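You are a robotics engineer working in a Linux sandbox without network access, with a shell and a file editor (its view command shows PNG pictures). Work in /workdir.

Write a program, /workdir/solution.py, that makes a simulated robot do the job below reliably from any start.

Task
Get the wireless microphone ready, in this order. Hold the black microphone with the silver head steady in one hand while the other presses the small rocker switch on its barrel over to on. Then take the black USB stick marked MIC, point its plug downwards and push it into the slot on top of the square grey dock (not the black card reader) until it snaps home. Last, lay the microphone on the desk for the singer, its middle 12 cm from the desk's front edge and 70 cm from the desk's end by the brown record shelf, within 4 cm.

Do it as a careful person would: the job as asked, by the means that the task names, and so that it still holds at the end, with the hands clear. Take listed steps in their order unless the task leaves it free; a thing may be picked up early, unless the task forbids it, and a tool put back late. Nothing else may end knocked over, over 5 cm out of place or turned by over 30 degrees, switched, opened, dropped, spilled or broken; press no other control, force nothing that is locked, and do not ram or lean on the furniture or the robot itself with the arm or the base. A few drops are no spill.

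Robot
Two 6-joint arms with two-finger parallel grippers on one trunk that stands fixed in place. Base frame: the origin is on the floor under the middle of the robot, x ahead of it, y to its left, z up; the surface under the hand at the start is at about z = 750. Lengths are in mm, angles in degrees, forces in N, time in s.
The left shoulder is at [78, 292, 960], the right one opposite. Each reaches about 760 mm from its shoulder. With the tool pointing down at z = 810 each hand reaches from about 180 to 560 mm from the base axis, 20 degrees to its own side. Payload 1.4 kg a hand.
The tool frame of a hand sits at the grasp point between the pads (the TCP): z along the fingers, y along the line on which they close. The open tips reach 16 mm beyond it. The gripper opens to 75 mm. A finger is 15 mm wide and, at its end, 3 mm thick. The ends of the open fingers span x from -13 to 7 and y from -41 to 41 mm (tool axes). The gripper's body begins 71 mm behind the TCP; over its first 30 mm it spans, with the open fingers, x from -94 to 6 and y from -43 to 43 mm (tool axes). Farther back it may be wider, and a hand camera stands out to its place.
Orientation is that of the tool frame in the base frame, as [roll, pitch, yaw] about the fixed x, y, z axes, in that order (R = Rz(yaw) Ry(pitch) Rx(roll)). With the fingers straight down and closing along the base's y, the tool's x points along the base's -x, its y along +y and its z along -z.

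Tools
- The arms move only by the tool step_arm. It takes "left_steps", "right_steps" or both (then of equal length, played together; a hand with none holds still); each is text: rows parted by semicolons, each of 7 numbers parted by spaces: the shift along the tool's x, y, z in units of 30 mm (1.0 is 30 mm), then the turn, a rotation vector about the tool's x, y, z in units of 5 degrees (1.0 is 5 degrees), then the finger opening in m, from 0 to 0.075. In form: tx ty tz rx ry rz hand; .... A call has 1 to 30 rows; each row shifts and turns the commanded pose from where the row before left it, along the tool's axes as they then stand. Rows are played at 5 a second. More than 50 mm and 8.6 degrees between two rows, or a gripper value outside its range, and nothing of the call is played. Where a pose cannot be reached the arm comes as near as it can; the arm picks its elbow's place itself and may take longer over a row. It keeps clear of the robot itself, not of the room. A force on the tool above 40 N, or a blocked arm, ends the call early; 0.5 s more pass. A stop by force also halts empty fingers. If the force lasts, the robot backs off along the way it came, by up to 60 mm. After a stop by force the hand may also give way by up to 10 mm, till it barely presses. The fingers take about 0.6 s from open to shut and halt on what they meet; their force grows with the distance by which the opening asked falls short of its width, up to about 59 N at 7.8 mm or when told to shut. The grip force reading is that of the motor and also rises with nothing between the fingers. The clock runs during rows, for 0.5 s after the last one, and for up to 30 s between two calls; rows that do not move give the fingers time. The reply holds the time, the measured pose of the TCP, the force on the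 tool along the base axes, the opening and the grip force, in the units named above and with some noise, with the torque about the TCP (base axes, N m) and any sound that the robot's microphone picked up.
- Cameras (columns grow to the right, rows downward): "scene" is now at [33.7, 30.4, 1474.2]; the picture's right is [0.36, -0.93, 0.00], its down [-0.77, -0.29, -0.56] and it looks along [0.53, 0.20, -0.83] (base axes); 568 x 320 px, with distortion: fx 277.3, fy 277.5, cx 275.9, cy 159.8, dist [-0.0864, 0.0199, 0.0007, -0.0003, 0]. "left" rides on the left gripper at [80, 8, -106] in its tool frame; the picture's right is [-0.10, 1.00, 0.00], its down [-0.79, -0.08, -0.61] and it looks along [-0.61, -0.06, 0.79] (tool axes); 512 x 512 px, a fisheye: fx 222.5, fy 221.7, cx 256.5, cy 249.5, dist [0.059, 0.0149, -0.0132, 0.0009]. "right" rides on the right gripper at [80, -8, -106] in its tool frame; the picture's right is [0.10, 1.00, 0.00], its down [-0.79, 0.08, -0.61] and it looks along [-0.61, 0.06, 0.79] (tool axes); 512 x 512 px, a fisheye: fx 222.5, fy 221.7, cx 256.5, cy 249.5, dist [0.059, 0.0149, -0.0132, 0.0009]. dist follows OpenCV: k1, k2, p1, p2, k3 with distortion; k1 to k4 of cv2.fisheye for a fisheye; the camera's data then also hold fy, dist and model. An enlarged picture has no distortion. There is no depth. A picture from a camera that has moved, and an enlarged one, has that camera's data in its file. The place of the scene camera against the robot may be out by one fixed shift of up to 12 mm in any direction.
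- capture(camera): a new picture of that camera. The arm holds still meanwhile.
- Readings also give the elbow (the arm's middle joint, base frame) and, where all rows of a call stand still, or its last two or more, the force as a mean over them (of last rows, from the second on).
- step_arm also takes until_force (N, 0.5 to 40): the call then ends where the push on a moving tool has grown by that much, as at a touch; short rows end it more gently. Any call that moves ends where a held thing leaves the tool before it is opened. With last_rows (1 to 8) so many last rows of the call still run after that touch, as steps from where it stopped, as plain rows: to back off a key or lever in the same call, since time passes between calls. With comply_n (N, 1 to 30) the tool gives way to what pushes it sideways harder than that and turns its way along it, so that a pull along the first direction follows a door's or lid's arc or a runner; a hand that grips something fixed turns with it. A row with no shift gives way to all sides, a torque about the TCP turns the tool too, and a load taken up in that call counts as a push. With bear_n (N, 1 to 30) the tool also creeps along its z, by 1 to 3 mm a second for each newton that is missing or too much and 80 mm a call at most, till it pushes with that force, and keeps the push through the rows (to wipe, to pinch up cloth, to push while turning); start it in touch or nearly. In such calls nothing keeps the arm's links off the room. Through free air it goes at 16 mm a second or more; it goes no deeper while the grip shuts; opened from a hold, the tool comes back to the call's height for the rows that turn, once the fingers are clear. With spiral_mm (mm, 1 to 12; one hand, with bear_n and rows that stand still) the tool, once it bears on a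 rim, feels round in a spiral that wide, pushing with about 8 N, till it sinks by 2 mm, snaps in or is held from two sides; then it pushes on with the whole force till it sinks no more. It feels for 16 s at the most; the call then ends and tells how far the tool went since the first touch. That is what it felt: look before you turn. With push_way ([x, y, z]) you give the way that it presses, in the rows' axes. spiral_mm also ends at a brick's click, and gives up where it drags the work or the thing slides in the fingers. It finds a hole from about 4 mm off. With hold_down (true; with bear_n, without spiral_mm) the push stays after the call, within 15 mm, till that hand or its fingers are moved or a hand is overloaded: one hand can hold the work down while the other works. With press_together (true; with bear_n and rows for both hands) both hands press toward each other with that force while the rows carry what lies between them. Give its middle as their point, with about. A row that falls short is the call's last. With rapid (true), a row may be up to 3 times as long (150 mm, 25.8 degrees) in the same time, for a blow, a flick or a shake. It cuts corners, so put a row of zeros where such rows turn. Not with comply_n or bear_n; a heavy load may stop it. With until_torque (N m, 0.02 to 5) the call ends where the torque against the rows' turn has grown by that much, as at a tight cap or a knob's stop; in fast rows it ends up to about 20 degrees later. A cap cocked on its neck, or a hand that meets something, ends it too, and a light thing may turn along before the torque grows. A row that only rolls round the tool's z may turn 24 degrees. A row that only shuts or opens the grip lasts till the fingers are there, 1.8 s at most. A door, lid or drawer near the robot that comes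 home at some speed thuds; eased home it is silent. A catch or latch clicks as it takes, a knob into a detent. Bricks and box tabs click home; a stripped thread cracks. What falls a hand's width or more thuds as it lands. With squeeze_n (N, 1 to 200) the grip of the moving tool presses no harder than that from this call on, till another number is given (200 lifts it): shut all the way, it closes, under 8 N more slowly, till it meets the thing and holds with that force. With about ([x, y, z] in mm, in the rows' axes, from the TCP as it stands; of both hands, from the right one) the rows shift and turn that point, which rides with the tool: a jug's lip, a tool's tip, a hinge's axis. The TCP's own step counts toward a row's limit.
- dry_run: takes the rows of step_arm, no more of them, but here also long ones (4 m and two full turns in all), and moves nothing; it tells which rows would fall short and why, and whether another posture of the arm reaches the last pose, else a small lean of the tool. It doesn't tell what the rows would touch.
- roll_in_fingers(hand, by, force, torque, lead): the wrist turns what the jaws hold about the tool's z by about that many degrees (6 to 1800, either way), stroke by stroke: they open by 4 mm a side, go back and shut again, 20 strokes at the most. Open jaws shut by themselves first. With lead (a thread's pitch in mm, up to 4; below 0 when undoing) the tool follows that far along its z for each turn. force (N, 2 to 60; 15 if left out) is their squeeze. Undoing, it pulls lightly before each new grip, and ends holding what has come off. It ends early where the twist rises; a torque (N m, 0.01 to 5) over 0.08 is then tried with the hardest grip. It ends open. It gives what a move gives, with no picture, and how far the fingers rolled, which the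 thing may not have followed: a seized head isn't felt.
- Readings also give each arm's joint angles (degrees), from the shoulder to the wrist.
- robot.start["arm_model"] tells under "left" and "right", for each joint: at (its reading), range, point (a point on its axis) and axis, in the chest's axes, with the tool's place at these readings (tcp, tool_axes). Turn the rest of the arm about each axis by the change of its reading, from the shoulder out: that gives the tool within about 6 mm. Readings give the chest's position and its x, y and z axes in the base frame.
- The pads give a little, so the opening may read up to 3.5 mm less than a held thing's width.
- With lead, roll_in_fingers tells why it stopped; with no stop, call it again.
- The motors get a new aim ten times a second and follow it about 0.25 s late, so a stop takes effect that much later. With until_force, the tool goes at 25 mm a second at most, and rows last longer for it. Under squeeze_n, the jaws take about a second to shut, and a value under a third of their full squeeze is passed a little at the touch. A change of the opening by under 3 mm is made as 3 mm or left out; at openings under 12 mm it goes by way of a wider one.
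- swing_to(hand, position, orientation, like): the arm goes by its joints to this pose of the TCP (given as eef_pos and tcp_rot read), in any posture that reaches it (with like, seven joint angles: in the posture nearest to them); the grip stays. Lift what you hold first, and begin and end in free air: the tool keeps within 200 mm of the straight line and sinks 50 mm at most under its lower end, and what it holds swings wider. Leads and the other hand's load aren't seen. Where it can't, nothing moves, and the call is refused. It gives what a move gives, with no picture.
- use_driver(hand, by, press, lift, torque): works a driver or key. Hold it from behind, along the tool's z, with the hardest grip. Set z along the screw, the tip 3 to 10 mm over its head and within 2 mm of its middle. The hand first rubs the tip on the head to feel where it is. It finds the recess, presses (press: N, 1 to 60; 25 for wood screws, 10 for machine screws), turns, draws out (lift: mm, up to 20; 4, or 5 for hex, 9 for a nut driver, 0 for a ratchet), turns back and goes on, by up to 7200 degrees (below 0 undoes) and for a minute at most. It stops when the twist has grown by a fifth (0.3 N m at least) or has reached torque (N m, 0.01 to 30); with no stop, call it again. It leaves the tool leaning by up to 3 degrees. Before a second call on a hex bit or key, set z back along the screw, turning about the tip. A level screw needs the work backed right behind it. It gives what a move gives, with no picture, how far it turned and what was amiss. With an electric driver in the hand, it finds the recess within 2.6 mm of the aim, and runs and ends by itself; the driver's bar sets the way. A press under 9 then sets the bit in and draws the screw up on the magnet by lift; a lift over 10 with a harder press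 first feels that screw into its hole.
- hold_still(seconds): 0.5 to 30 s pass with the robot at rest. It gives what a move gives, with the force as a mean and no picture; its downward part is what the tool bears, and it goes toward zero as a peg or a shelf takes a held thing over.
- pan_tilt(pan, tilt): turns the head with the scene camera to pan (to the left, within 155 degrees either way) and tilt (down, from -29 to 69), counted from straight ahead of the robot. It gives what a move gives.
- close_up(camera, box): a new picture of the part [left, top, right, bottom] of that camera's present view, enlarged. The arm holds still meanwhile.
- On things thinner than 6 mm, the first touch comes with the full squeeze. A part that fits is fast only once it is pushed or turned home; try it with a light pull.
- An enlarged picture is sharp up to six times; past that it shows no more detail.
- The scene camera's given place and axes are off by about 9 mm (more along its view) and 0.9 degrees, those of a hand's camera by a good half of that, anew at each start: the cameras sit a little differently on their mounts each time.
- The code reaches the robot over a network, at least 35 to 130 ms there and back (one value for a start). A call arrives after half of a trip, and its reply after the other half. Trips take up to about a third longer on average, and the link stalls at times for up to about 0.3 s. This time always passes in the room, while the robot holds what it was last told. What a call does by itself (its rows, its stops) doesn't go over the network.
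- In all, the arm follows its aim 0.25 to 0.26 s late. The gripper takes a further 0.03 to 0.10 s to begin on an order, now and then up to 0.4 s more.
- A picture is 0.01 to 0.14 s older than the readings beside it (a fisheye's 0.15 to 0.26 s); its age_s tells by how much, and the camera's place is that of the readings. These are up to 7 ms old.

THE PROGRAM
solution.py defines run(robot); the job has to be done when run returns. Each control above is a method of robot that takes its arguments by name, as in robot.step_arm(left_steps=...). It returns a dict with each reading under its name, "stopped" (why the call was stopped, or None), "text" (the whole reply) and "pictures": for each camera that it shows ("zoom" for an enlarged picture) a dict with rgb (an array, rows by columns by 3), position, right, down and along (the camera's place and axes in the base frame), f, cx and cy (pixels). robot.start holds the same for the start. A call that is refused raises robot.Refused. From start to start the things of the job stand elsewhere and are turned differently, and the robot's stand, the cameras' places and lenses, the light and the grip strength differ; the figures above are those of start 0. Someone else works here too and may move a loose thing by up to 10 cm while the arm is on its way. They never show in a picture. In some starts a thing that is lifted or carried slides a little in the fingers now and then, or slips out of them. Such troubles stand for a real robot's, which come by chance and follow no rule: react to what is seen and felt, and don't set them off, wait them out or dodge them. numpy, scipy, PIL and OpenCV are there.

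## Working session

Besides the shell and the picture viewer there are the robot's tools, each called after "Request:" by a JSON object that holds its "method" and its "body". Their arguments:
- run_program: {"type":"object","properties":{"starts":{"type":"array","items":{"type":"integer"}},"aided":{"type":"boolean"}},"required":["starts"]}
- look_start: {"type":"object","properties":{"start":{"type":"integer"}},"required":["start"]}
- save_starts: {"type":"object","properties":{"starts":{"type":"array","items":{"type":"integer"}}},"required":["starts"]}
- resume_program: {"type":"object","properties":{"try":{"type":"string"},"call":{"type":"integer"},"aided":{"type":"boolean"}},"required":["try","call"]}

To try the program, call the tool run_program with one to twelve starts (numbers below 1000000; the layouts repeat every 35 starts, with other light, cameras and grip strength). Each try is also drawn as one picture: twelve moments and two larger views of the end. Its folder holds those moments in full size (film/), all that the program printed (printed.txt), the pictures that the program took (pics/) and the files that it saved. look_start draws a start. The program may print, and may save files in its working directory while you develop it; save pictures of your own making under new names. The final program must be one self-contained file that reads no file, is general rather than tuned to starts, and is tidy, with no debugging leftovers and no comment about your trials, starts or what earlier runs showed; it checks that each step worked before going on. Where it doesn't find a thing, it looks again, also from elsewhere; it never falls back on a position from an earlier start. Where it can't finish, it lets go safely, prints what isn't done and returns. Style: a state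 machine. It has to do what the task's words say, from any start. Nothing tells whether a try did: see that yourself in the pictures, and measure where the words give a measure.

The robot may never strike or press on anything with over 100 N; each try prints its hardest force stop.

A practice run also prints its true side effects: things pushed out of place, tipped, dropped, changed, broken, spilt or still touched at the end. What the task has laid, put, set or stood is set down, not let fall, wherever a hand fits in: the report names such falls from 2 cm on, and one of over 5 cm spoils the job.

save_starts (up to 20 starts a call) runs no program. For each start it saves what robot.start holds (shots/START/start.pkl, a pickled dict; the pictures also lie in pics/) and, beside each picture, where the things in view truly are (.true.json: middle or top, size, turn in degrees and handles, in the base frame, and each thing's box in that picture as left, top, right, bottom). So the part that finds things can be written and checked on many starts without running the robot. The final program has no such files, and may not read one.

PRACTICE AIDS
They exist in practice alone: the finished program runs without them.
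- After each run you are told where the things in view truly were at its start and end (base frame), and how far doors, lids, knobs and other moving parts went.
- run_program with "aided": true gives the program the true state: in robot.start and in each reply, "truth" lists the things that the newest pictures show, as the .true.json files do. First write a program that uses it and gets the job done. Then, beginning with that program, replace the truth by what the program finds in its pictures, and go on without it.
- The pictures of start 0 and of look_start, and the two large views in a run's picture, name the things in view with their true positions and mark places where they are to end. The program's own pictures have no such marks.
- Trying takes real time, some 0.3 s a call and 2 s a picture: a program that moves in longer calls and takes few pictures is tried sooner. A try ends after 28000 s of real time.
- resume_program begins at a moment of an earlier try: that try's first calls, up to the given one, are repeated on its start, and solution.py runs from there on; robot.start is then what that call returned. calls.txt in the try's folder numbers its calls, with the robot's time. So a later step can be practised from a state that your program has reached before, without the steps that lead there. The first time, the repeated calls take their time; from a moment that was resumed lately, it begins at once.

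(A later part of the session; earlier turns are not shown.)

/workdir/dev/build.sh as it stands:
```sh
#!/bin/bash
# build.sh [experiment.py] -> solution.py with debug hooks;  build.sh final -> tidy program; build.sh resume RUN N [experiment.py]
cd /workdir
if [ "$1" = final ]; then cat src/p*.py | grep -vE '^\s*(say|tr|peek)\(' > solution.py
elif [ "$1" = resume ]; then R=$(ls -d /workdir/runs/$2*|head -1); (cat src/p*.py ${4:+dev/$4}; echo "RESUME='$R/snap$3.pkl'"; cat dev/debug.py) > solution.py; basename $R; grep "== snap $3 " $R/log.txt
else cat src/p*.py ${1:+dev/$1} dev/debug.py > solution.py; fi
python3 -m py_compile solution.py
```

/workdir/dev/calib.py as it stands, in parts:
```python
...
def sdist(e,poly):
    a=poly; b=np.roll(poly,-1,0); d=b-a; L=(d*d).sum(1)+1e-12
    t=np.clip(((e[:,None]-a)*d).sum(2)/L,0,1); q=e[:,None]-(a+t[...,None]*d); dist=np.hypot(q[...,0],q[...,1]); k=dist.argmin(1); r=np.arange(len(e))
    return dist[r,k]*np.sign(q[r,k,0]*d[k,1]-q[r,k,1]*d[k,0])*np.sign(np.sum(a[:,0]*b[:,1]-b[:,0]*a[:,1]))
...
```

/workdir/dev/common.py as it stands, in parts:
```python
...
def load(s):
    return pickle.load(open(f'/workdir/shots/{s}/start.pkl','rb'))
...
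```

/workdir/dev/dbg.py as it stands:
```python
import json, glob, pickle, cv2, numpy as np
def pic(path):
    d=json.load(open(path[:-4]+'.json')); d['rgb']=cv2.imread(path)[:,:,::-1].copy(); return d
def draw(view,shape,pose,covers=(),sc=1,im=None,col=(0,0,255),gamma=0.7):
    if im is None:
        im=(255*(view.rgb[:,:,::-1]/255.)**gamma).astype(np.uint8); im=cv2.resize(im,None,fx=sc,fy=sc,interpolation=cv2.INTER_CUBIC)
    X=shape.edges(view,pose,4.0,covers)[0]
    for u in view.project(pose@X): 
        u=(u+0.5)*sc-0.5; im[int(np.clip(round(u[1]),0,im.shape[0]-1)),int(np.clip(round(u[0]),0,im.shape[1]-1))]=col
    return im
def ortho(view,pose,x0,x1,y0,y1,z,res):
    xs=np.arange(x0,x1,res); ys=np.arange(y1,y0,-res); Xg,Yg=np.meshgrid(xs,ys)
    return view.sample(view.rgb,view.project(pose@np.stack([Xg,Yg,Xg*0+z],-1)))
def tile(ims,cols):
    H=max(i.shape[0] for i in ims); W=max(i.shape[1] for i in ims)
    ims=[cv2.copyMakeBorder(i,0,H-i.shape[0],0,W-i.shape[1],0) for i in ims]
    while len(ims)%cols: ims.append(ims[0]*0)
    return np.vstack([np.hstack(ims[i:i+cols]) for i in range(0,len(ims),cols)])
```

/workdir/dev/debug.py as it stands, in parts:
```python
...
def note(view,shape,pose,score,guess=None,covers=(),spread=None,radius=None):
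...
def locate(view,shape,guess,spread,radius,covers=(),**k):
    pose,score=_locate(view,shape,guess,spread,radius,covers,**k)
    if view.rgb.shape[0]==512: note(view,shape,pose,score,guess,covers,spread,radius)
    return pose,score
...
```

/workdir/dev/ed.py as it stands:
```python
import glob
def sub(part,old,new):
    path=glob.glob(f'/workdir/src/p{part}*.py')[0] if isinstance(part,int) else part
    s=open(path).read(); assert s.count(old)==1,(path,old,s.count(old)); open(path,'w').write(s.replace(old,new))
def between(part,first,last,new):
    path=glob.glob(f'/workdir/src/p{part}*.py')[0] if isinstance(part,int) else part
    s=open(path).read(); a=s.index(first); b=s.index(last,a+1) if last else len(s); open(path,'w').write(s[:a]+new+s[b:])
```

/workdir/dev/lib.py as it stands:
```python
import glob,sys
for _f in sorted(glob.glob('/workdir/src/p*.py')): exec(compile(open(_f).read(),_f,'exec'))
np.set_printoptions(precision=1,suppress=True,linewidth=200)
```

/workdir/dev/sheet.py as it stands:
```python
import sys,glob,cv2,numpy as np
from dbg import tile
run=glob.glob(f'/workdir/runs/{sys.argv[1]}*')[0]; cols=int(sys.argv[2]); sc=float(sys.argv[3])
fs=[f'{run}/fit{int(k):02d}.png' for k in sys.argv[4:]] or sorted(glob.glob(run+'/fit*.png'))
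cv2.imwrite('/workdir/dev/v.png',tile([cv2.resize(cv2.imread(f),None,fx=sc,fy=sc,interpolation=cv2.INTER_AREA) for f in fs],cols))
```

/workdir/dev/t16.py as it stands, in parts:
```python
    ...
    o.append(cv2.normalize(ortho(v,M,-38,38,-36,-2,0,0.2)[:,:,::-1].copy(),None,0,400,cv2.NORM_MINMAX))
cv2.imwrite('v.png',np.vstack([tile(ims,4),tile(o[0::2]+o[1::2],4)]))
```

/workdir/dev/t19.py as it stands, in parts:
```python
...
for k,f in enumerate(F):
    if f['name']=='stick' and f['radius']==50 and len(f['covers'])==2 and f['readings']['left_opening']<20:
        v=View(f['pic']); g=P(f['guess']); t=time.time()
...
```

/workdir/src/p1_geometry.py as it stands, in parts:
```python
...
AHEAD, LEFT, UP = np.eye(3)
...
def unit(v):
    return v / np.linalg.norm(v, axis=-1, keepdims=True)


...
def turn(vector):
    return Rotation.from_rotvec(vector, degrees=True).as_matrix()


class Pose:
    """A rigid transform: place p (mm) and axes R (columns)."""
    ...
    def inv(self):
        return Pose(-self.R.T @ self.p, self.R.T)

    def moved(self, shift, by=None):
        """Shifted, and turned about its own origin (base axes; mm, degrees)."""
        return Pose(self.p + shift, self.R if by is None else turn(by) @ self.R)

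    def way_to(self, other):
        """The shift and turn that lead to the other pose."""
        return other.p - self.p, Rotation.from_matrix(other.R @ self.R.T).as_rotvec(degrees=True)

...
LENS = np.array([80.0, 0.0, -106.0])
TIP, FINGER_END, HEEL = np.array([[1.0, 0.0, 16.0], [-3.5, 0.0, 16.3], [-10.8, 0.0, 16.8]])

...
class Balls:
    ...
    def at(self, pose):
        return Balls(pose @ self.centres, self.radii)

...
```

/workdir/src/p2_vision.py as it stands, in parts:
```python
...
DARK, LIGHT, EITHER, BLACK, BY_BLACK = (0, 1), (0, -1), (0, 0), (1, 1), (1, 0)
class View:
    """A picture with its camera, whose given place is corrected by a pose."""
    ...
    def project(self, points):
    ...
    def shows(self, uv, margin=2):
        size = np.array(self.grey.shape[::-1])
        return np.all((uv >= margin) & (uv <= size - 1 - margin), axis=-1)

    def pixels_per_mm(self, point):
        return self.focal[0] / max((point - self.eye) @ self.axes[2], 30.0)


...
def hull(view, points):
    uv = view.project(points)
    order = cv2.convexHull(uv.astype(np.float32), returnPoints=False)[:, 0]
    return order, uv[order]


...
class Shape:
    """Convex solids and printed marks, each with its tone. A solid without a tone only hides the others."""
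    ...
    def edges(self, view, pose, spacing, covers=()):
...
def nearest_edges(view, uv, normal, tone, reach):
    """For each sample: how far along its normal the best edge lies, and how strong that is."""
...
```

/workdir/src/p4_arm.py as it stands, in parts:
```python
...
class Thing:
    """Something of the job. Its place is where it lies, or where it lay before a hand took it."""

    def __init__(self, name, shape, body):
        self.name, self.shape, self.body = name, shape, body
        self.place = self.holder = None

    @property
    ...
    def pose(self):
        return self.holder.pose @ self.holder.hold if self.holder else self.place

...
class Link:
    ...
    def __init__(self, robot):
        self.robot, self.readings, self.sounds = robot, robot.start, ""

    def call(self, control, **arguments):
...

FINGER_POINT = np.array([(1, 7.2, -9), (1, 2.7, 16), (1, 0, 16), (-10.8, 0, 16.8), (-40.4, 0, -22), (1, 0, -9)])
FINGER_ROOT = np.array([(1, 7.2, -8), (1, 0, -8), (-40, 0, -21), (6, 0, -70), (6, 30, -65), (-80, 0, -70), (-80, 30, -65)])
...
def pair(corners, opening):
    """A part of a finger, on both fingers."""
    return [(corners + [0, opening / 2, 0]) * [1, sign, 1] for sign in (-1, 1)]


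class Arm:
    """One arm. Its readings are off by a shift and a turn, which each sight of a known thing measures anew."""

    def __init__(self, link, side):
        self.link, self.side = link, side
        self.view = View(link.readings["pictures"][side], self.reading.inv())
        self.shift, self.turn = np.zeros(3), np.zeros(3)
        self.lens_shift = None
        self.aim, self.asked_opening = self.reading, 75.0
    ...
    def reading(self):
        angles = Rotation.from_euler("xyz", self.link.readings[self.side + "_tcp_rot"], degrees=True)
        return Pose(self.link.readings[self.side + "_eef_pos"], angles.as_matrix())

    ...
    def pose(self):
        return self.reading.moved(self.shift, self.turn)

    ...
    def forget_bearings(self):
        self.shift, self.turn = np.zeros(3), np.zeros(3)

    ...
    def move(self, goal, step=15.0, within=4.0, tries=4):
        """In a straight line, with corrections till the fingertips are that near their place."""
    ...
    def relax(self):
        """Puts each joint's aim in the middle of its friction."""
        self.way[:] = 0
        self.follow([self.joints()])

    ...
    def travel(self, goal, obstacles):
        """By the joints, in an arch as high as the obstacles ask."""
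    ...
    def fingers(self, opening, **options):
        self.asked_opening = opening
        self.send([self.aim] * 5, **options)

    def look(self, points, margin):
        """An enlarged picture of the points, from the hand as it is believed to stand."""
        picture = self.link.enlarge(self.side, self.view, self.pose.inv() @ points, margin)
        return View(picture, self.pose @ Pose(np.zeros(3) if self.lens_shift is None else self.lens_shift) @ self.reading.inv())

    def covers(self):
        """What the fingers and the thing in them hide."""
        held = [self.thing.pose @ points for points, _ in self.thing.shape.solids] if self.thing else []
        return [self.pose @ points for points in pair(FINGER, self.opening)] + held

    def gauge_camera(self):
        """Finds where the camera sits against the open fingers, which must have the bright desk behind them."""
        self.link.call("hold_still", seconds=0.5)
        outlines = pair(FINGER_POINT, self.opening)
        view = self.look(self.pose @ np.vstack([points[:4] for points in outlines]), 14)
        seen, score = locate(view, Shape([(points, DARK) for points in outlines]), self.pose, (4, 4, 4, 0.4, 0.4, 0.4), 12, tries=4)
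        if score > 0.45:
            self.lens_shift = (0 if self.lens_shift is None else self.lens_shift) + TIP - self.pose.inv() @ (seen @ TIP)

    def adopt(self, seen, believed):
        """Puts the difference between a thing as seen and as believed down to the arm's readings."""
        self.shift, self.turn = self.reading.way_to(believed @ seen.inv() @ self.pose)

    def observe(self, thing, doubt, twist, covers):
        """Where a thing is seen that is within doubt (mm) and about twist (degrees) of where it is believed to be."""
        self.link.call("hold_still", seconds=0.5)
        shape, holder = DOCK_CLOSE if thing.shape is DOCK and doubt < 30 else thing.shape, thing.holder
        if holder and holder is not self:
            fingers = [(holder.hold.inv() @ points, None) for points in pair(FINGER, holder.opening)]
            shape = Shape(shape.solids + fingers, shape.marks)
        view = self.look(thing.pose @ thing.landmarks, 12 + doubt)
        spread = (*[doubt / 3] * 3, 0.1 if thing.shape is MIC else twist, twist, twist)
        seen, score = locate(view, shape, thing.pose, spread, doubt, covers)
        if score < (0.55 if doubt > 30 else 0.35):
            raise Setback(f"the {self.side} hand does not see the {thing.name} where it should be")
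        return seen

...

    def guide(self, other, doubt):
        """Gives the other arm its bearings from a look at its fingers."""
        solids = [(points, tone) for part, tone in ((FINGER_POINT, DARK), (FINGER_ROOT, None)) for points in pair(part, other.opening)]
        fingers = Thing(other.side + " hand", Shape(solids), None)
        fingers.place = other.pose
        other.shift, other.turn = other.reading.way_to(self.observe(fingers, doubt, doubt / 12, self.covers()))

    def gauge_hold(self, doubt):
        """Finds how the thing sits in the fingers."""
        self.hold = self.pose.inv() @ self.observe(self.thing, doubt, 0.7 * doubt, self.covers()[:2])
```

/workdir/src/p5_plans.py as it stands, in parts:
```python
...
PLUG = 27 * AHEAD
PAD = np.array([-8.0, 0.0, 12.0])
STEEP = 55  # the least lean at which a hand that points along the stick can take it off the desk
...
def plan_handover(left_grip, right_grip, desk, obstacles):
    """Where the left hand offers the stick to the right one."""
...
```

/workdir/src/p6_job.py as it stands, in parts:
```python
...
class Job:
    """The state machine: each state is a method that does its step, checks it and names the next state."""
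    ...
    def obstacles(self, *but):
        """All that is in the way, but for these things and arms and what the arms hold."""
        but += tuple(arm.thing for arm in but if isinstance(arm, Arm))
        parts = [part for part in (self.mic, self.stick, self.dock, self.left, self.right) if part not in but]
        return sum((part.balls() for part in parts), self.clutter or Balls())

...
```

View /workdir/dev/v.png

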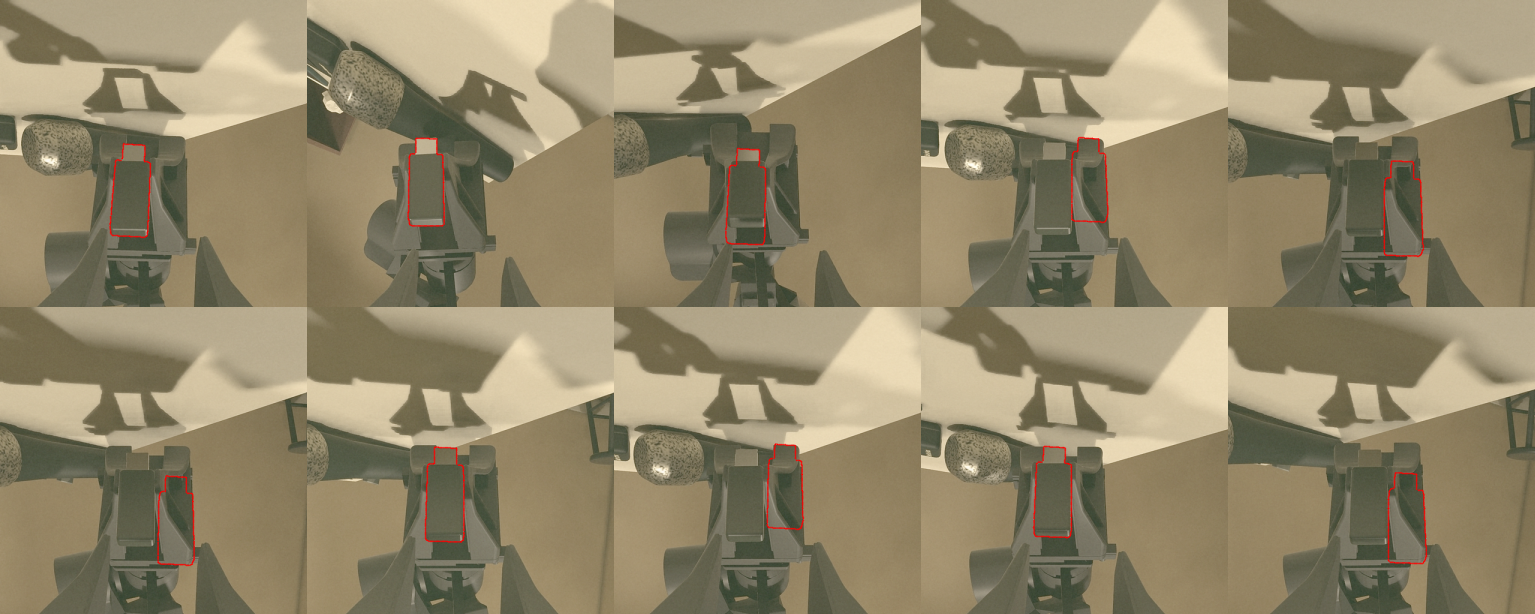

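```bash
cd /workdir/dev && cat calib.py | head -50; cat > e14.py <<'EOF'
def hand_over(self):
    left, right, stick = self.left, self.right, self.stick
    offered = plan_handover(left.hold.inv(), self.right_grip, self.desk, self.obstacles(left, right))
    left.forget_bearings()
    left.travel(offered @ left.hold.inv(), self.obstacles(left)); left.relax(); left.gauge_hold(6)
    right.asked_opening = 40
    goal = stick.pose @ self.right_grip
    right.travel(goal.moved(-70 * goal.R[:, 2]), self.obstacles(right))
    left.guide(right,40)
    base=goal.moved(-40*goal.R[:,2]+15*UP)
    for roll in (0,-45,-85,45):
        right.move(base@Pose(R=turn(roll*UP)),step=8)
        for o in (75,40,0):
            right.fingers(o); self.link.call("hold_still",seconds=0.5)
            v=left.look(right.pose@np.vstack(pair(FINGER_POINT,o)),14); note(v,Shape([(p,DARK) for p in pair(FINGER_POINT,o)]),right.pose,0)
            if roll==45:
                v=right.look(right.pose@np.vstack(pair(FINGER_POINT,o)),8); note(v,Shape([(p,DARK) for p in pair(FINGER_POINT,o)]),right.pose,0)
Job.hand_over=hand_over
def recover(self): return None
Job.recover=recover
EOF
./build.sh resume 039 10 e14.py
```

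```text
from lib import *
def outline(view,shape,pose):
    return [hull(view,pose@p)[1] for p,_ in shape.solids]+[view.project(pose@l) for l,_,_ in shape.marks]
def sdist(e,poly):
    a=poly; b=np.roll(poly,-1,0); d=b-a; L=(d*d).sum(1)+1e-12
    t=np.clip(((e[:,None]-a)*d).sum(2)/L,0,1); q=e[:,None]-(a+t[...,None]*d); dist=np.hypot(q[...,0],q[...,1]); k=dist.argmin(1); r=np.arange(len(e))
    return dist[r,k]*np.sign(q[r,k,0]*d[k,1]-q[r,k,1]*d[k,0])*np.sign(np.sum(a[:,0]*b[:,1]-b[:,0]*a[:,1]))
def calibrate(make,par,sig,views,poses,spreads,reach=(5,4,3,2.5),covers=None):
    par0=np.array(par,float); par=par0.copy(); g0=list(poses); poses=list(poses)
    for it in range(len(reach)):
        sh=make(par); data=[]
        for i,v in enumerate(views):
            cv=covers[i] if covers else ()
            poses[i],sc=refine(v,sh,poses[i],g0[i],spreads[i],cv,reaches=(reach[it]/v.pixels_per_mm(poses[i].p),)*2)
            X,n,tone,part=sh.edges(v,poses[i],3.0,cv); uv=v.project(poses[i]@X); gap,st=nearest_edges(v,uv,n,tone,reach[it]); ok=(st>0.12)&v.shows(uv)
            data.append(((uv+gap[:,None]*n)[ok],part[ok]))
        def res_view(i,sh,d):
            pose=poses[i].moved(d[:3],d[3:]); o=outline(views[i],sh,pose); e,part=data[i]; r=np.zeros(len(e))
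            for k in np.unique(part): r[part==k]=sdist(e[part==k],o[k])
            return np.concatenate([r,np.concatenate([g0[i].R.T@w for w in g0[i].way_to(pose)])/spreads[i]])
        m=len(par); N=len(views)
        for gn in range(3):
            sh=make(par); shs=[make(par+0.02*np.eye(m)[j]) for j in range(m)]
            H=np.zeros((m+6*N,m+6*N)); b=np.zeros(m+6*N); rr=[]
            for i in range(N):
                r=res_view(i,sh,np.zeros(6)); J=np.column_stack([(res_view(i,s,np.zeros(6))-r)/0.02 for s in shs]+[(res_view(i,sh,0.02*d)-r)/0.02 for d in np.eye(6)])
                w=1/(1+(r/(reach[it]/3))**2)**2; w[np.abs(J).max(1)>200]=0; w[-6:]=1; idx=np.r_[0:m,m+6*i:m+6*i+6]
                H[np.ix_(idx,idx)]+=J.T@(J*w[:,None]); b[idx]-=J.T@(r*w); rr.append(np.median(np.abs(r)))
            H[:m,:m]+=np.diag(1/np.array(sig)**2); b[:m]-=(par-par0)/np.array(sig)**2
            d=np.linalg.solve(H,b); par=par+d[:m]
            poses=[p.moved(d[m+6*i:m+6*i+3],d[m+6*i+3:m+6*i+6]) for i,p in enumerate(poses)]
        print(it,np.round(par,2).tolist(),np.round(np.mean(rr),3))
    return par,poses
039_start3
== snap 10 hand_over call 125 t 207.1
```

Request:
{"method": "resume_program", "body": {"try": "039_start3", "call": 125, "aided": true}}

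```text
start 3: the program ran to its end; ended at 276 s after 51 calls; force stops 0; side effects: receiver is still touched; picture: runs/041_start3/film.png
truly, at the start (base frame, mm): wireless microphone middle [522.0, 101.0, 772.0], turned -135.0 degrees; usb dock middle [522.0, -137.0, 764.0], turned -49.0 degrees; microphone receiver middle [410.0, -14.0, 754.0], turned -135.0 degrees; pitch wheel middle [382.0, -403.0, 790.0], turned to -0.0 degrees (shut -40.0, open 40.0); modulation wheel middle [361.0, -425.0, 790.0], turned to -0.0 degrees (shut 0.0, open 80.0); volume slider middle [338.0, -447.0, 813.0], slid to 22.0 (shut 0.0, open 44.0); reader cord middle [560.0, -50.0, 754.0]; usb stick middle [545.0, -240.0, 754.0], turned -65.0 degrees; octave down button middle [425.0, -445.0, 807.0], slid to -0.0 (shut 0.0, open 2.0); first octave c key middle [322.0, -477.0, 799.0], turned to -0.0 degrees (shut 0.0, open 3.0)
truly, at the end (base frame, mm): wireless microphone middle [529.0, 103.0, 772.0], turned -138.0 degrees; microphone switch middle [524.0, 126.0, 788.0], turned to 10.0 degrees (shut -10.0, open 10.0); usb dock middle [522.0, -137.0, 764.0], turned -49.0 degrees; microphone receiver middle [406.0, -51.0, 811.0], turned -26.0 degrees; reader cord middle [560.0, -50.0, 754.0]; card reader middle [623.0, 14.0, 763.0], turned -135.0 degrees; usb stick middle [545.0, -240.0, 754.0], turned -65.0 degrees; usb stick middle [585.0, -259.0, 754.0], turned -57.0 degrees; usb stick middle [582.0, -306.0, 754.0], turned -35.0 degrees; pitch wheel middle [382.0, -403.0, 790.0], turned to -0.0 degrees (shut -40.0, open 40.0); modulation wheel middle [361.0, -425.0, 790.0], turned to -0.0 degrees (shut 0.0, open 80.0); octave down button middle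 [425.0, -445.0, 807.0], slid to -0.0 (shut 0.0, open 2.0); volume slider middle [338.0, -447.0, 813.0], slid to 22.0 (shut 0.0, open 44.0); octave up button middle [405.0, -466.0, 807.0], slid to -0.0 (shut 0.0, open 2.0); memory card middle [776.0, -11.0, 751.0], turned -125.0 degrees; first octave c key middle [322.0, -477.0, 799.0], turned to -0.0 degrees (shut 0.0, open 3.0)
truly, parts that move: pitch wheel turns from -40 (shut) to 40 (open) degrees: -0 at the start, -0 to -0 on the way, -0 at the end; modulation wheel turns from 0 (shut) to 80 (open) degrees: -0 at the start, -0 to -0 on the way, -0 at the end; volume slider slides from 0 (shut) to 44 (open) mm: 22 at the start, 22 to 22 on the way, 22 at the end; octave down button slides from 0 (shut) to 2 (open) mm: -0 at the start, -0 to -0 on the way, -0 at the end; first octave c key turns from 0 (shut) to 3 (open) degrees: -0 at the start, -0 to -0 on the way, -0 at the end; microphone switch turns from -10 (shut) to 10 (open) degrees: 10 at the start, 10 to 10 on the way, 10 at the end; first octave f key turns from 0 (shut) to 3 (open) degrees: -0 at the start, -0 to -0 on the way, -0 at the end; first octave g key turns from 0 (shut) to 3 (open) degrees: -0 at the start, -0 to -0 on the way, -0 at the end
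done: switch the microphone on
NOT done: plug the MIC stick into the dock
NOT done: lay the microphone at the singer's place
```

```bash
cd /workdir/dev && python3 sheet.py 041 4 0.7 2 3 4 5 6 7 8 9 10 11 13 15
```

```text
(no output)
```

View /workdir/dev/v.png

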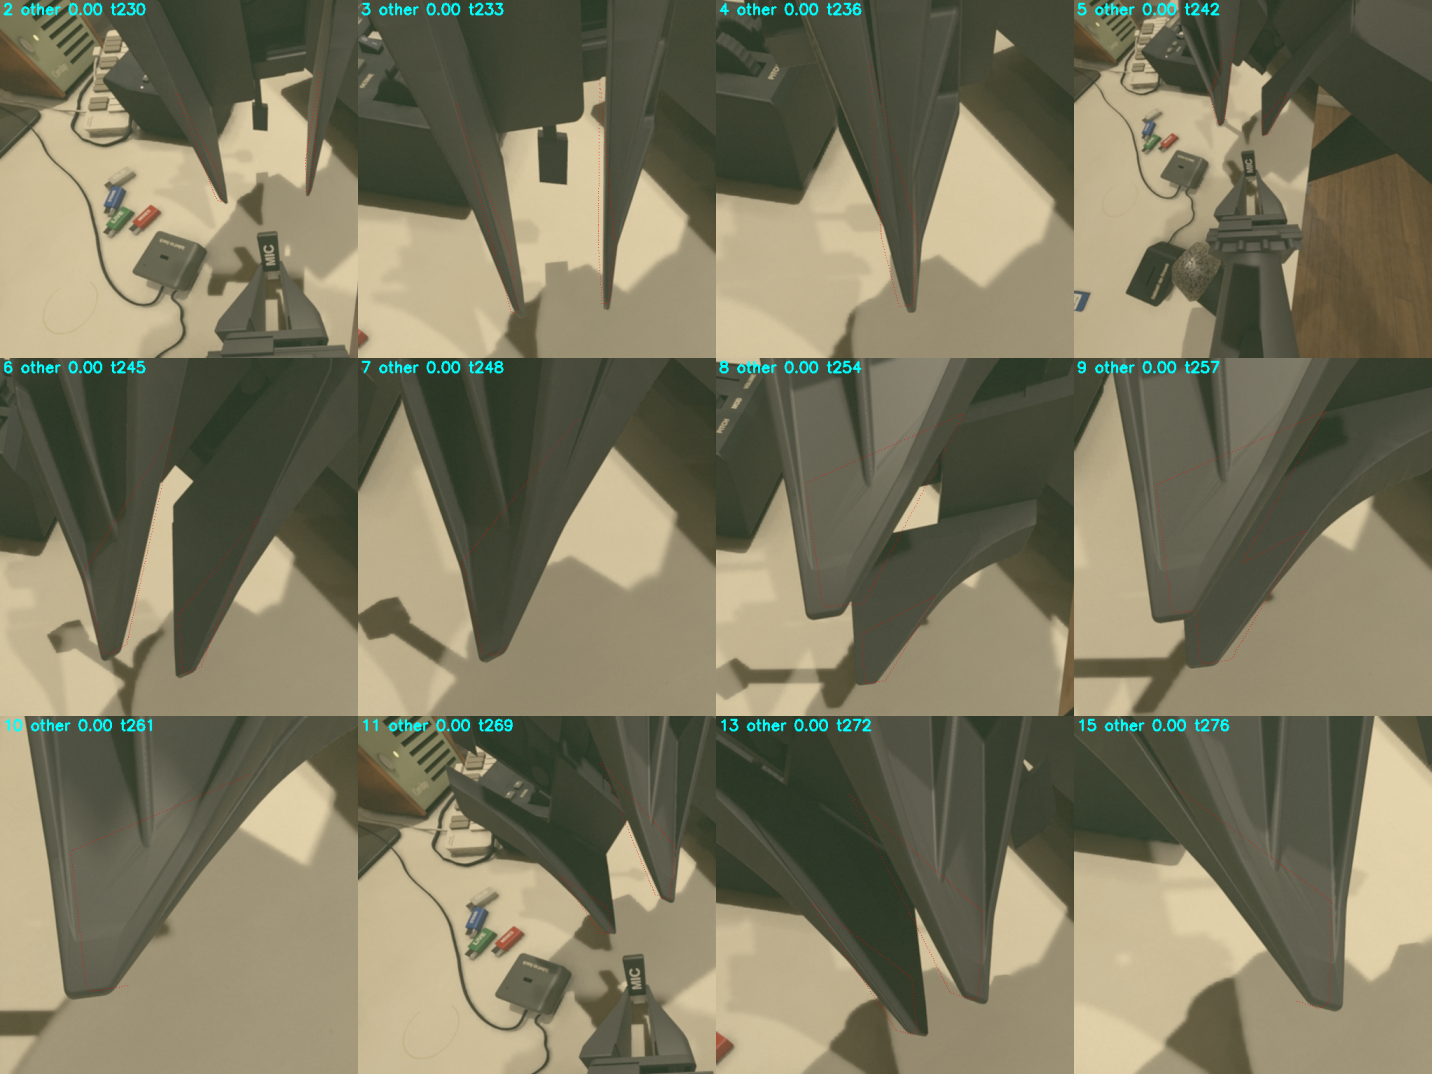

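```bash
cd /workdir/dev && cat > t20.py <<'EOF'
from lib import *
from calib import sdist
from dbg import tile
import pickle
from scipy.optimize import least_squares
F=pickle.load(open('/workdir/runs/041_start3/fits.pkl','rb'))
P=lambda t:Pose(*t)
groups=[(2,3,4),(5,6,7),(8,9,10),(11,13,15),(12,14,16)]
def model(q):
    xt,xh,zh,t0,t1,xf,xb,zk,y0,y1,hb=q
    point=np.array([(xt,y0,16),(xt,t0,16),(xh,y0,zh),(xh,t0,zh),(xf,y1,zk),(xf,t1,zk),(xb,y1,zk),(xb+hb,t1,zk)])
    root=np.vstack([point[4:]+(0,0,0.7),[(10,0,-70),(10,30,-65),(-90,0,-70),(-90,30,-65)]])
    return point,root
q0=np.array([1,-8,16,2.7,7.2,4,-28,-9,0,0,0.]); sig=np.array([3,3,1,1,3,5,6,4,1,1,3.])
def shape(q,o,own=False):
    a,b=model(q); return Shape([(p,DARK) for p in pair(a,o)]+([] if own else [(p,None) for p in pair(b,o)]))
x=np.concatenate([q0,np.zeros(30)])
def pose(x,g,k):
    d=x[11+6*g:17+6*g]; return P(F[k]['pose'])@Pose(d[:3],turn(d[3:]))
V={k:View(F[k]['pic']) for g in groups for k in g}; O={k:F[k]['readings']['right_opening'] for k in V}
for reach in(4,3,3,2,2,1.5,1,1,.7):
    data=[]
    for g,ks in enumerate(groups):
        for k in ks:
            v=V[k]; p=pose(x,g,k); sh=shape(x[:11],O[k],g==4); X,n,t=sh.edges(v,p,4.); uv=v.project(p@X); ppm=v.pixels_per_mm(p.p)
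            gap,st=nearest_edges(v,uv,n,t,max(2,reach*ppm)); ok=(st>0.3)&v.shows(uv)&(X[:,2]>x[7]+1.5)
            e=(uv+gap[:,None]*n)[ok]; data.append((g,k,e,(X[ok,1]>0).astype(int) if O[k]>1 else None,ppm))
    def res(x):
        out=[(x[:11]-q0)/sig*.3]; d=x[11:35].reshape(4,6)
        W=np.array([P(F[groups[g][0]]['pose']).R@d[g,:3] for g in range(4)]); out.append(((W-W.mean(0))/1.5*.3).ravel()); out.append(d[:,3:].ravel()/2*.3); out.append(x[35:]/np.array([5,5,5,.5,.5,.5])*.3)
        for g,k,e,part,ppm in data:
            hs=[hull(V[k],pose(x,g,k)@s)[1] for s in pair(model(x[:11])[0],O[k])]
            if len(e): out.append(np.minimum(sdist(e,hs[0]),sdist(e,hs[1]))/ppm)
        return np.concatenate(out)
    r=least_squares(res,x,loss='cauchy',f_scale=reach/4,max_nfev=6,diff_step=None,x_scale=1.0); x=r.x
    print(reach,np.round(x[:11],1),round(np.median(np.abs(r.fun)),3))
print(x[11:].reshape(5,6))
ims=[]
for g,ks in enumerate(groups):
    for k in ks[1:] if g<4 else ks[:2]:
        v=V[k]; im=(255*(v.rgb[:,:,::-1]/255.)**0.6).astype(np.uint8); p=pose(x,g,k)
        for u in v.project(p@shape(x[:11],O[k],g==4).edges(v,p,3.0)[0]):
            if v.shows(u): im[int(round(u[1])),int(round(u[0]))]=(0,0,255)
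        c=np.clip(v.project(p@np.array([-5,0,5.])).astype(int),150,362); ims.append(im[c[1]-150:c[1]+150,c[0]-150:c[0]+150])
cv2.imwrite('v.png',tile(ims,5))
EOF
time python3 t20.py
```

```text
4 [  3.3  -5.8  15.    2.6   6.1   4.6 -28.   -9.   -1.    0.1  -0.1] 0.332
3 [  4.6  -6.9  15.6   1.8   6.6   5.7 -27.9  -9.6  -0.7  -0.4   1. ] 0.193
3 [  4.5  -6.8  15.6   1.8   6.9   6.  -28.4 -10.9  -0.6  -0.3   0.6] 0.171
2 [  4.5  -6.8  15.6   1.8   6.9   6.  -28.4 -10.9  -0.6  -0.3   0.6] 0.166
2 [  4.5  -6.8  15.6   1.8   6.9   6.  -28.4 -10.9  -0.6  -0.3   0.6] 0.166
1.5 [  4.9  -6.6  15.7   1.8   6.9   6.1 -28.5 -10.3  -0.5  -0.1   1.1] 0.148
1 [  5.2  -6.5  15.8   1.8   6.9   6.2 -28.6  -9.8  -0.5  -0.1   1.4] 0.134
1 [  5.3  -6.4  16.    1.8   6.7   6.2 -28.6  -9.5  -0.4  -0.1   1.4] 0.128
0.7 [  5.4  -6.4  16.    1.8   6.8   6.2 -28.7  -9.4  -0.3  -0.1   1.5] 0.116
[[ 2.8  1.6 -0.3  0.2  0.3  1.5]
 [ 5.2  5.  -1.3  1.1  2.4  2.6]
 [ 3.1 12.1 -2.8  0.8  2.6  1.9]
 [ 4.1 -2.6 -1.2 -0.   1.1 -0.6]
 [-1.4  1.3  0.9  3.4 -4.4  3.5]]
real	0m8.726s
user	0m11.174s
sys	0m0.204s
```

View /workdir/dev/v.png

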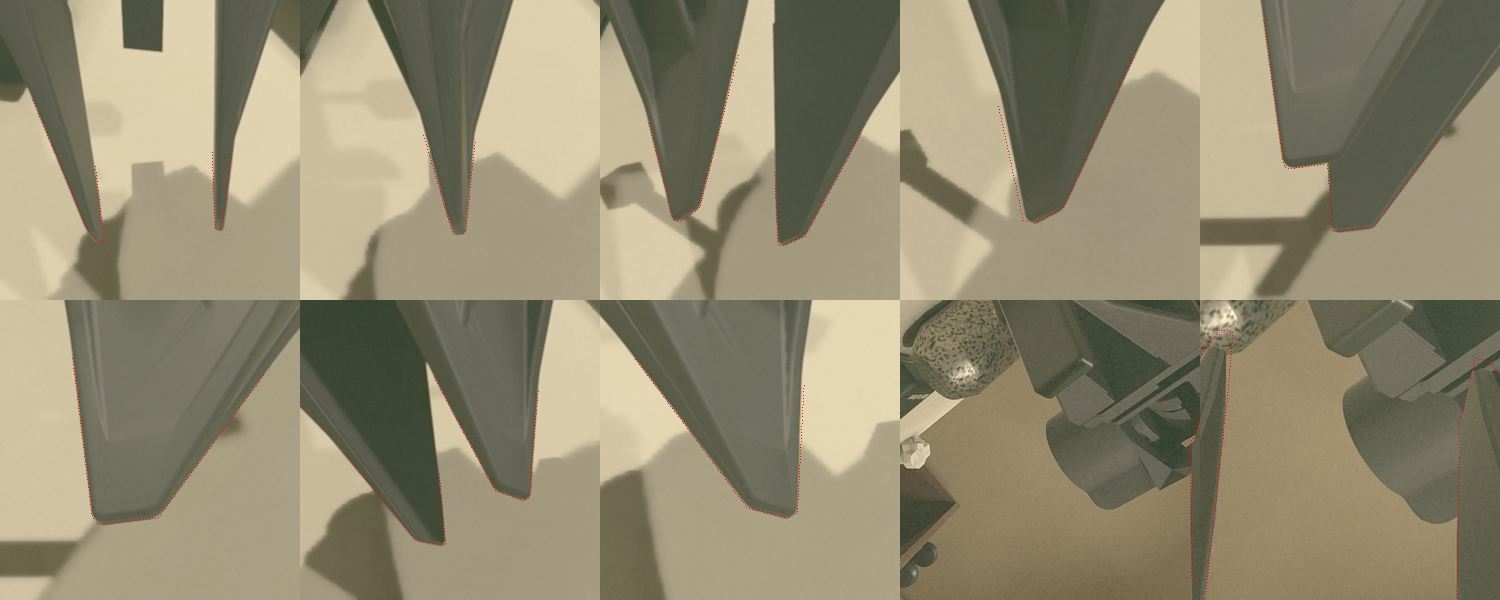

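```bash
cd /workdir/dev && python3 - <<'EOF'
import re
s=open('t20.py').read()
s=s.replace("groups=[(2,3,4),(5,6,7),(8,9,10),(11,13,15),(12,14,16)]","""groups=[(2,3,4),(5,6,7),(8,9,10),(11,13,15)]
for run in('037_start0','039_start3'):
    G=pickle.load(open(f'/workdir/runs/{run}/fits.pkl','rb'))
    for side,f in zip(('right','left'),[f for f in G if f['name']=='other'][:2]):
        f['readings']['right_opening']=f['readings'][side+'_opening']; p=Pose(*f['pose'])@Pose((-4.4,0,0)); f['pose']=(p.p,p.R); F.append(f); groups.append((len(F)-1,))""")
s=s.replace("xt,xh,zh,t0,t1,xf,xb,zk,y0,y1,hb=q","xt,xh,zh,t0,t1,xf,xb,zk,y0,c,hb=q; y1=y0")
s=s.replace("(xf,y1,zk),(xf,t1,zk)","(xf,y1,zk),(xf-c,t1,zk)")
s=s.replace("q0=np.array([1,-8,16,2.7,7.2,4,-28,-9,0,0,0.])","q0=np.array([5.4,-6.4,16,2,6.8,6.2,-28.7,-9.4,0,1.5,1.5])")
s=s.replace("x=np.concatenate([q0,np.zeros(30)])","x=np.concatenate([q0,[2.8,1.6,-.3,.2,.3,1.5,5.2,5,-1.3,1.1,2.4,2.6,3.1,12.1,-2.8,.8,2.6,1.9,4.1,-2.6,-1.2,0,1.1,-.6],np.zeros(24)])")
s=s.replace("g==4","g>=4").replace("x[35:]/np.array([5,5,5,.5,.5,.5])","x[35:]/np.tile([5,5,5,.5,.5,.5],4)").replace("reshape(5,6)","reshape(-1,6)").replace("(4,3,3,2,2,1.5,1,1,.7)","(2,2,1.5,1,1,.7,.7,.5)")
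s=s.replace("ks[1:] if g<4 else ks[:2]","ks[1:2] if g<4 else ks").replace("ims.append(im[c[1]-150:c[1]+150,c[0]-150:c[0]+150])","ims.append(im[c[1]-150:c[1]+150,c[0]-150:c[0]+150] if g<4 else cv2.resize(im,(380,380),interpolation=cv2.INTER_AREA))").replace("tile(ims,5)","tile(ims,4)")
s=s.replace("im[int(round(u[1])),int(round(u[0]))]=(0,0,255)","im[int(round(u[1])),int(round(u[0])):int(round(u[0]))+1+(g>=4)]=(0,0,255)")
open('t21.py','w').write(s)
EOF
python3 t21.py
```

```text
2 [  5.6  -6.2  15.9   2.    6.9   6.9 -28.4  -9.6  -0.1   0.5   1.5] 0.132
2 [  5.9  -5.4  16.1   1.9   6.4   6.  -27.2  -9.8  -0.5  -0.4  -0.7] 0.11
1.5 [  6.   -5.4  16.    1.9   6.4   6.1 -27.2  -9.8  -0.5  -0.4  -0.7] 0.103
1 [  5.9  -5.5  16.1   2.1   6.3   6.2 -27.3  -9.9  -0.4  -0.4  -0.5] 0.088
1 [  5.8  -5.6  15.9   2.1   6.3   6.2 -27.3  -9.9  -0.4  -0.4  -0.5] 0.09
0.7 [  5.8  -5.6  16.    2.1   6.3   6.2 -27.3  -9.9  -0.4  -0.4  -0.5] 0.081
0.7 [  5.8  -5.6  16.    2.1   6.3   6.2 -27.3  -9.9  -0.4  -0.5  -0.4] 0.078
0.5 [  5.8  -5.5  16.    2.1   6.3   6.2 -27.3  -9.9  -0.4  -0.5  -0.4] 0.078
[[ 2.   1.7 -0.  -0.9  2.   0.8]
 [ 4.1  4.5 -1.3  0.7  2.8  2.3]
 [ 2.4 10.6 -2.3  0.6  2.   1.7]
 [ 2.6 -1.4 -0.8  0.5  1.   0.2]
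 [ 0.8 -0.3 -1.7 -0.2  0.  -0. ]
 [ 1.   0.1 -1.7 -0.  -0.3 -0.1]
 [ 0.9 -0.  -1.9  0.3 -0.1  0.2]
 [ 0.8  0.4 -1.9  0.4  0.2  0.3]]
```

View /workdir/dev/v.png

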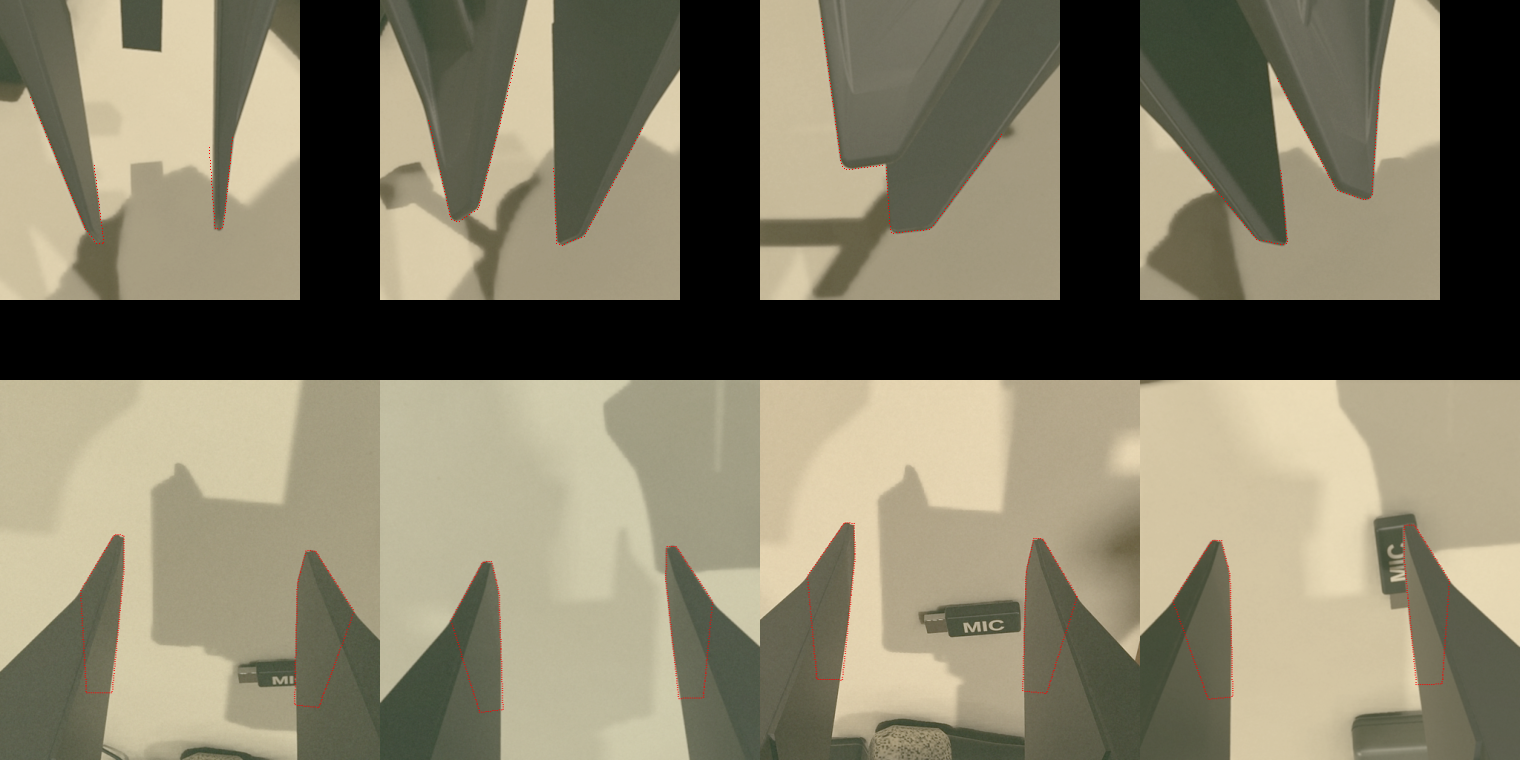

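```bash
cd /workdir/dev && cat > /tmp/ed1.py <<'EOF'
from ed import *
sub(1,"np.array([[1.0, 0.0, 16.0], [-3.5, 0.0, 16.3], [-10.8, 0.0, 16.8]])","np.array([[5.8, 0.0, 16.0], [1.3, 0.0, 16.0], [-5.5, 0.0, 16.0]])")
sub(5,"PAD = np.array([-8.0, 0.0, 12.0])","PAD = np.array([-3.0, 0.0, 11.5])")
between(4,'FINGER_POINT = ','class Arm:','''FINGER_POINT = np.array([(x, y, z) for z, ends, thickness in ((16, (5.8, -5.5), 2.1), (-9.9, (6.2, -27.3), 6.3))
                         for x in ends for y in (-0.4, thickness)])
FINGER_ROOT = np.vstack([FINGER_POINT[4:] + 0.7 * UP, [(x, y, -68) for x in (8, -88) for y in (0, 30)]])
FINGER = np.vstack([FINGER_POINT, FINGER_ROOT])


def pair(corners, opening):
    """A part of a finger, on both fingers."""
    return [(corners + [0, opening / 2, 0]) * [1, sign, 1] for sign in (-1, 1)]


''')
between(4,'    def gauge_camera(self):','    def adopt(','''    def fingertips(self):
        """The fingers' points, as a thing to look at."""
        parts = (FINGER_POINT, DARK), (FINGER_ROOT, None)
        shape = Shape([(points, tone) for part, tone in parts for points in pair(part, self.opening)])
        return Thing(self.side + " fingers", shape, place=self.pose)

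    def gauge_camera(self):
        """Finds where the camera sits against the open fingers, which must have the bright desk behind them."""
        self.lens_shift = TIP - self.pose.inv() @ (self.observe(self.fingertips(), 12, 0.4) @ TIP)

''')
between(4,'    def guide(self','    def gauge_hold','''    def guide(self, other, doubt):
        """Gives the other arm its bearings from a look at its fingers."""
        other.shift, other.turn = other.reading.way_to(self.observe(other.fingertips(), doubt, doubt / 12, self.covers()))

''')
sub(4,'''    def __init__(self, name, shape, body):
        self.name, self.shape, self.body = name, shape, body
        self.place = self.holder = None
''','''    def __init__(self, name, shape, body=None, place=None):
        self.name, self.shape, self.body, self.place = name, shape, body, place
        self.holder = None
''')
sub(4,"def observe(self, thing, doubt, twist, covers):","def observe(self, thing, doubt, twist, covers=()):")
EOF
PYTHONPATH=. python3 /tmp/ed1.py; cat > t18.py <<'EOF'
from lib import *
from dbg import tile
import pickle
P=lambda t:Pose(*t)
def S(o): return Shape([(q,t) for part,t in((FINGER_POINT,DARK),(FINGER_ROOT,None)) for q in pair(part,o)])
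for run,ks in(('040',(1,3,5,7)),('041',(2,3,4,5,6,7,8,9,10,11,13,15))):
  F=pickle.load(open(f'/workdir/runs/{run}_start3/fits.pkl','rb'))
  for a in ks:
    v=View(F[a]['pic']); hand=P(F[a]['pose'])@Pose((-4.8,0,0)); o=F[a]['readings']['right_opening']
    p,s=locate(v,S(o),hand,(10,10,10,2,2,2),30); ray=unit(hand@TIP-v.eye)
    print(run,a,o,round(s,2),p@TIP-hand@TIP,hand.way_to(p)[1],'depth',round((p@TIP-hand@TIP)@ray,1))
for run in('037_start0','039_start3'):
    G=pickle.load(open(f'/workdir/runs/{run}/fits.pkl','rb'))
    for side,f in zip(('right','left'),[f for f in G if f['name']=='other'][:2]):
        g=P(f['guess']); p,s=locate(View(f['pic']),S(f['readings'][side+'_opening']),g,(4,4,4,.4,.4,.4),12); print(side,round(s,2),TIP-g.inv()@(p@TIP))
EOF
python3 t18.py
```

```text
040 1 40.0 1.0 [-1.  -0.7 -1.7] [ 0.1  0.3 -0.1] depth 1.9
040 3 40.0 0.77 [-2.1 -2.5 -1.2] [-0.3  0.4 -0.1] depth 2.8
040 5 40.0 0.78 [-3.1 -4.4  1.8] [-1.2  1.  -0.2] depth 0.8
040 7 40.0 0.68 [-2.8 -4.5 -4.9] [-0.8  1.8 -0.9] depth 6.7
041 2 75.0 0.99 [-3.3 -2.9 -6.6] [-0.4  0.7 -0.2] depth 7.3
041 3 40.0 0.87 [-2.6 -1.  -6. ] [-0.4  1.2  0.2] depth 5.4
041 4 0.0 0.99 [-1.7  1.7 -1.9] [ 0.2  0.5 -0.1] depth 0.5
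041 5 74.8 1.0 [ 0.6 -4.  -4.9] [0.1 0.3 0. ] depth 6.0
041 6 39.8 1.0 [ 1.6 -3.6 -5.2] [ 0.1  0.4 -1. ] depth 5.7
041 7 0.0 0.91 [ 1.6 -1.5 -0.6] [-0.8 -1.2 -0.6] depth 1.0
041 8 75.0 0.86 [ 4.  -5.3 -5.5] [-0.1  0.9 -1.6] depth 6.5
041 9 39.8 0.92 [ 5.1 -2.2 -2. ] [-0.4  0.6 -1.6] depth 1.7
041 10 0.0 0.96 [ 4.9 -3.7 -3.2] [ 0.2 -0.9 -1.2] depth 3.6
041 11 75.0 0.93 [-4.6  0.1 -4.3] [-0.2  0.7 -0.6] depth 4.0
041 13 40.0 0.99 [-4.6  0.9 -3.7] [-0.7  1.2 -0.1] depth 3.0
041 15 0.0 1.0 [-5.8 -1.9 -6.3] [0.3 0.5 0.9] depth 7.1
right 0.92 [-0.1 -4.3  5.4]
left 1.0 [ 4.9 -3.2  3.2]
right 1.0 [-1.2  3.1  2.2]
left 0.78 [-3.6  3.3  5.5]
```

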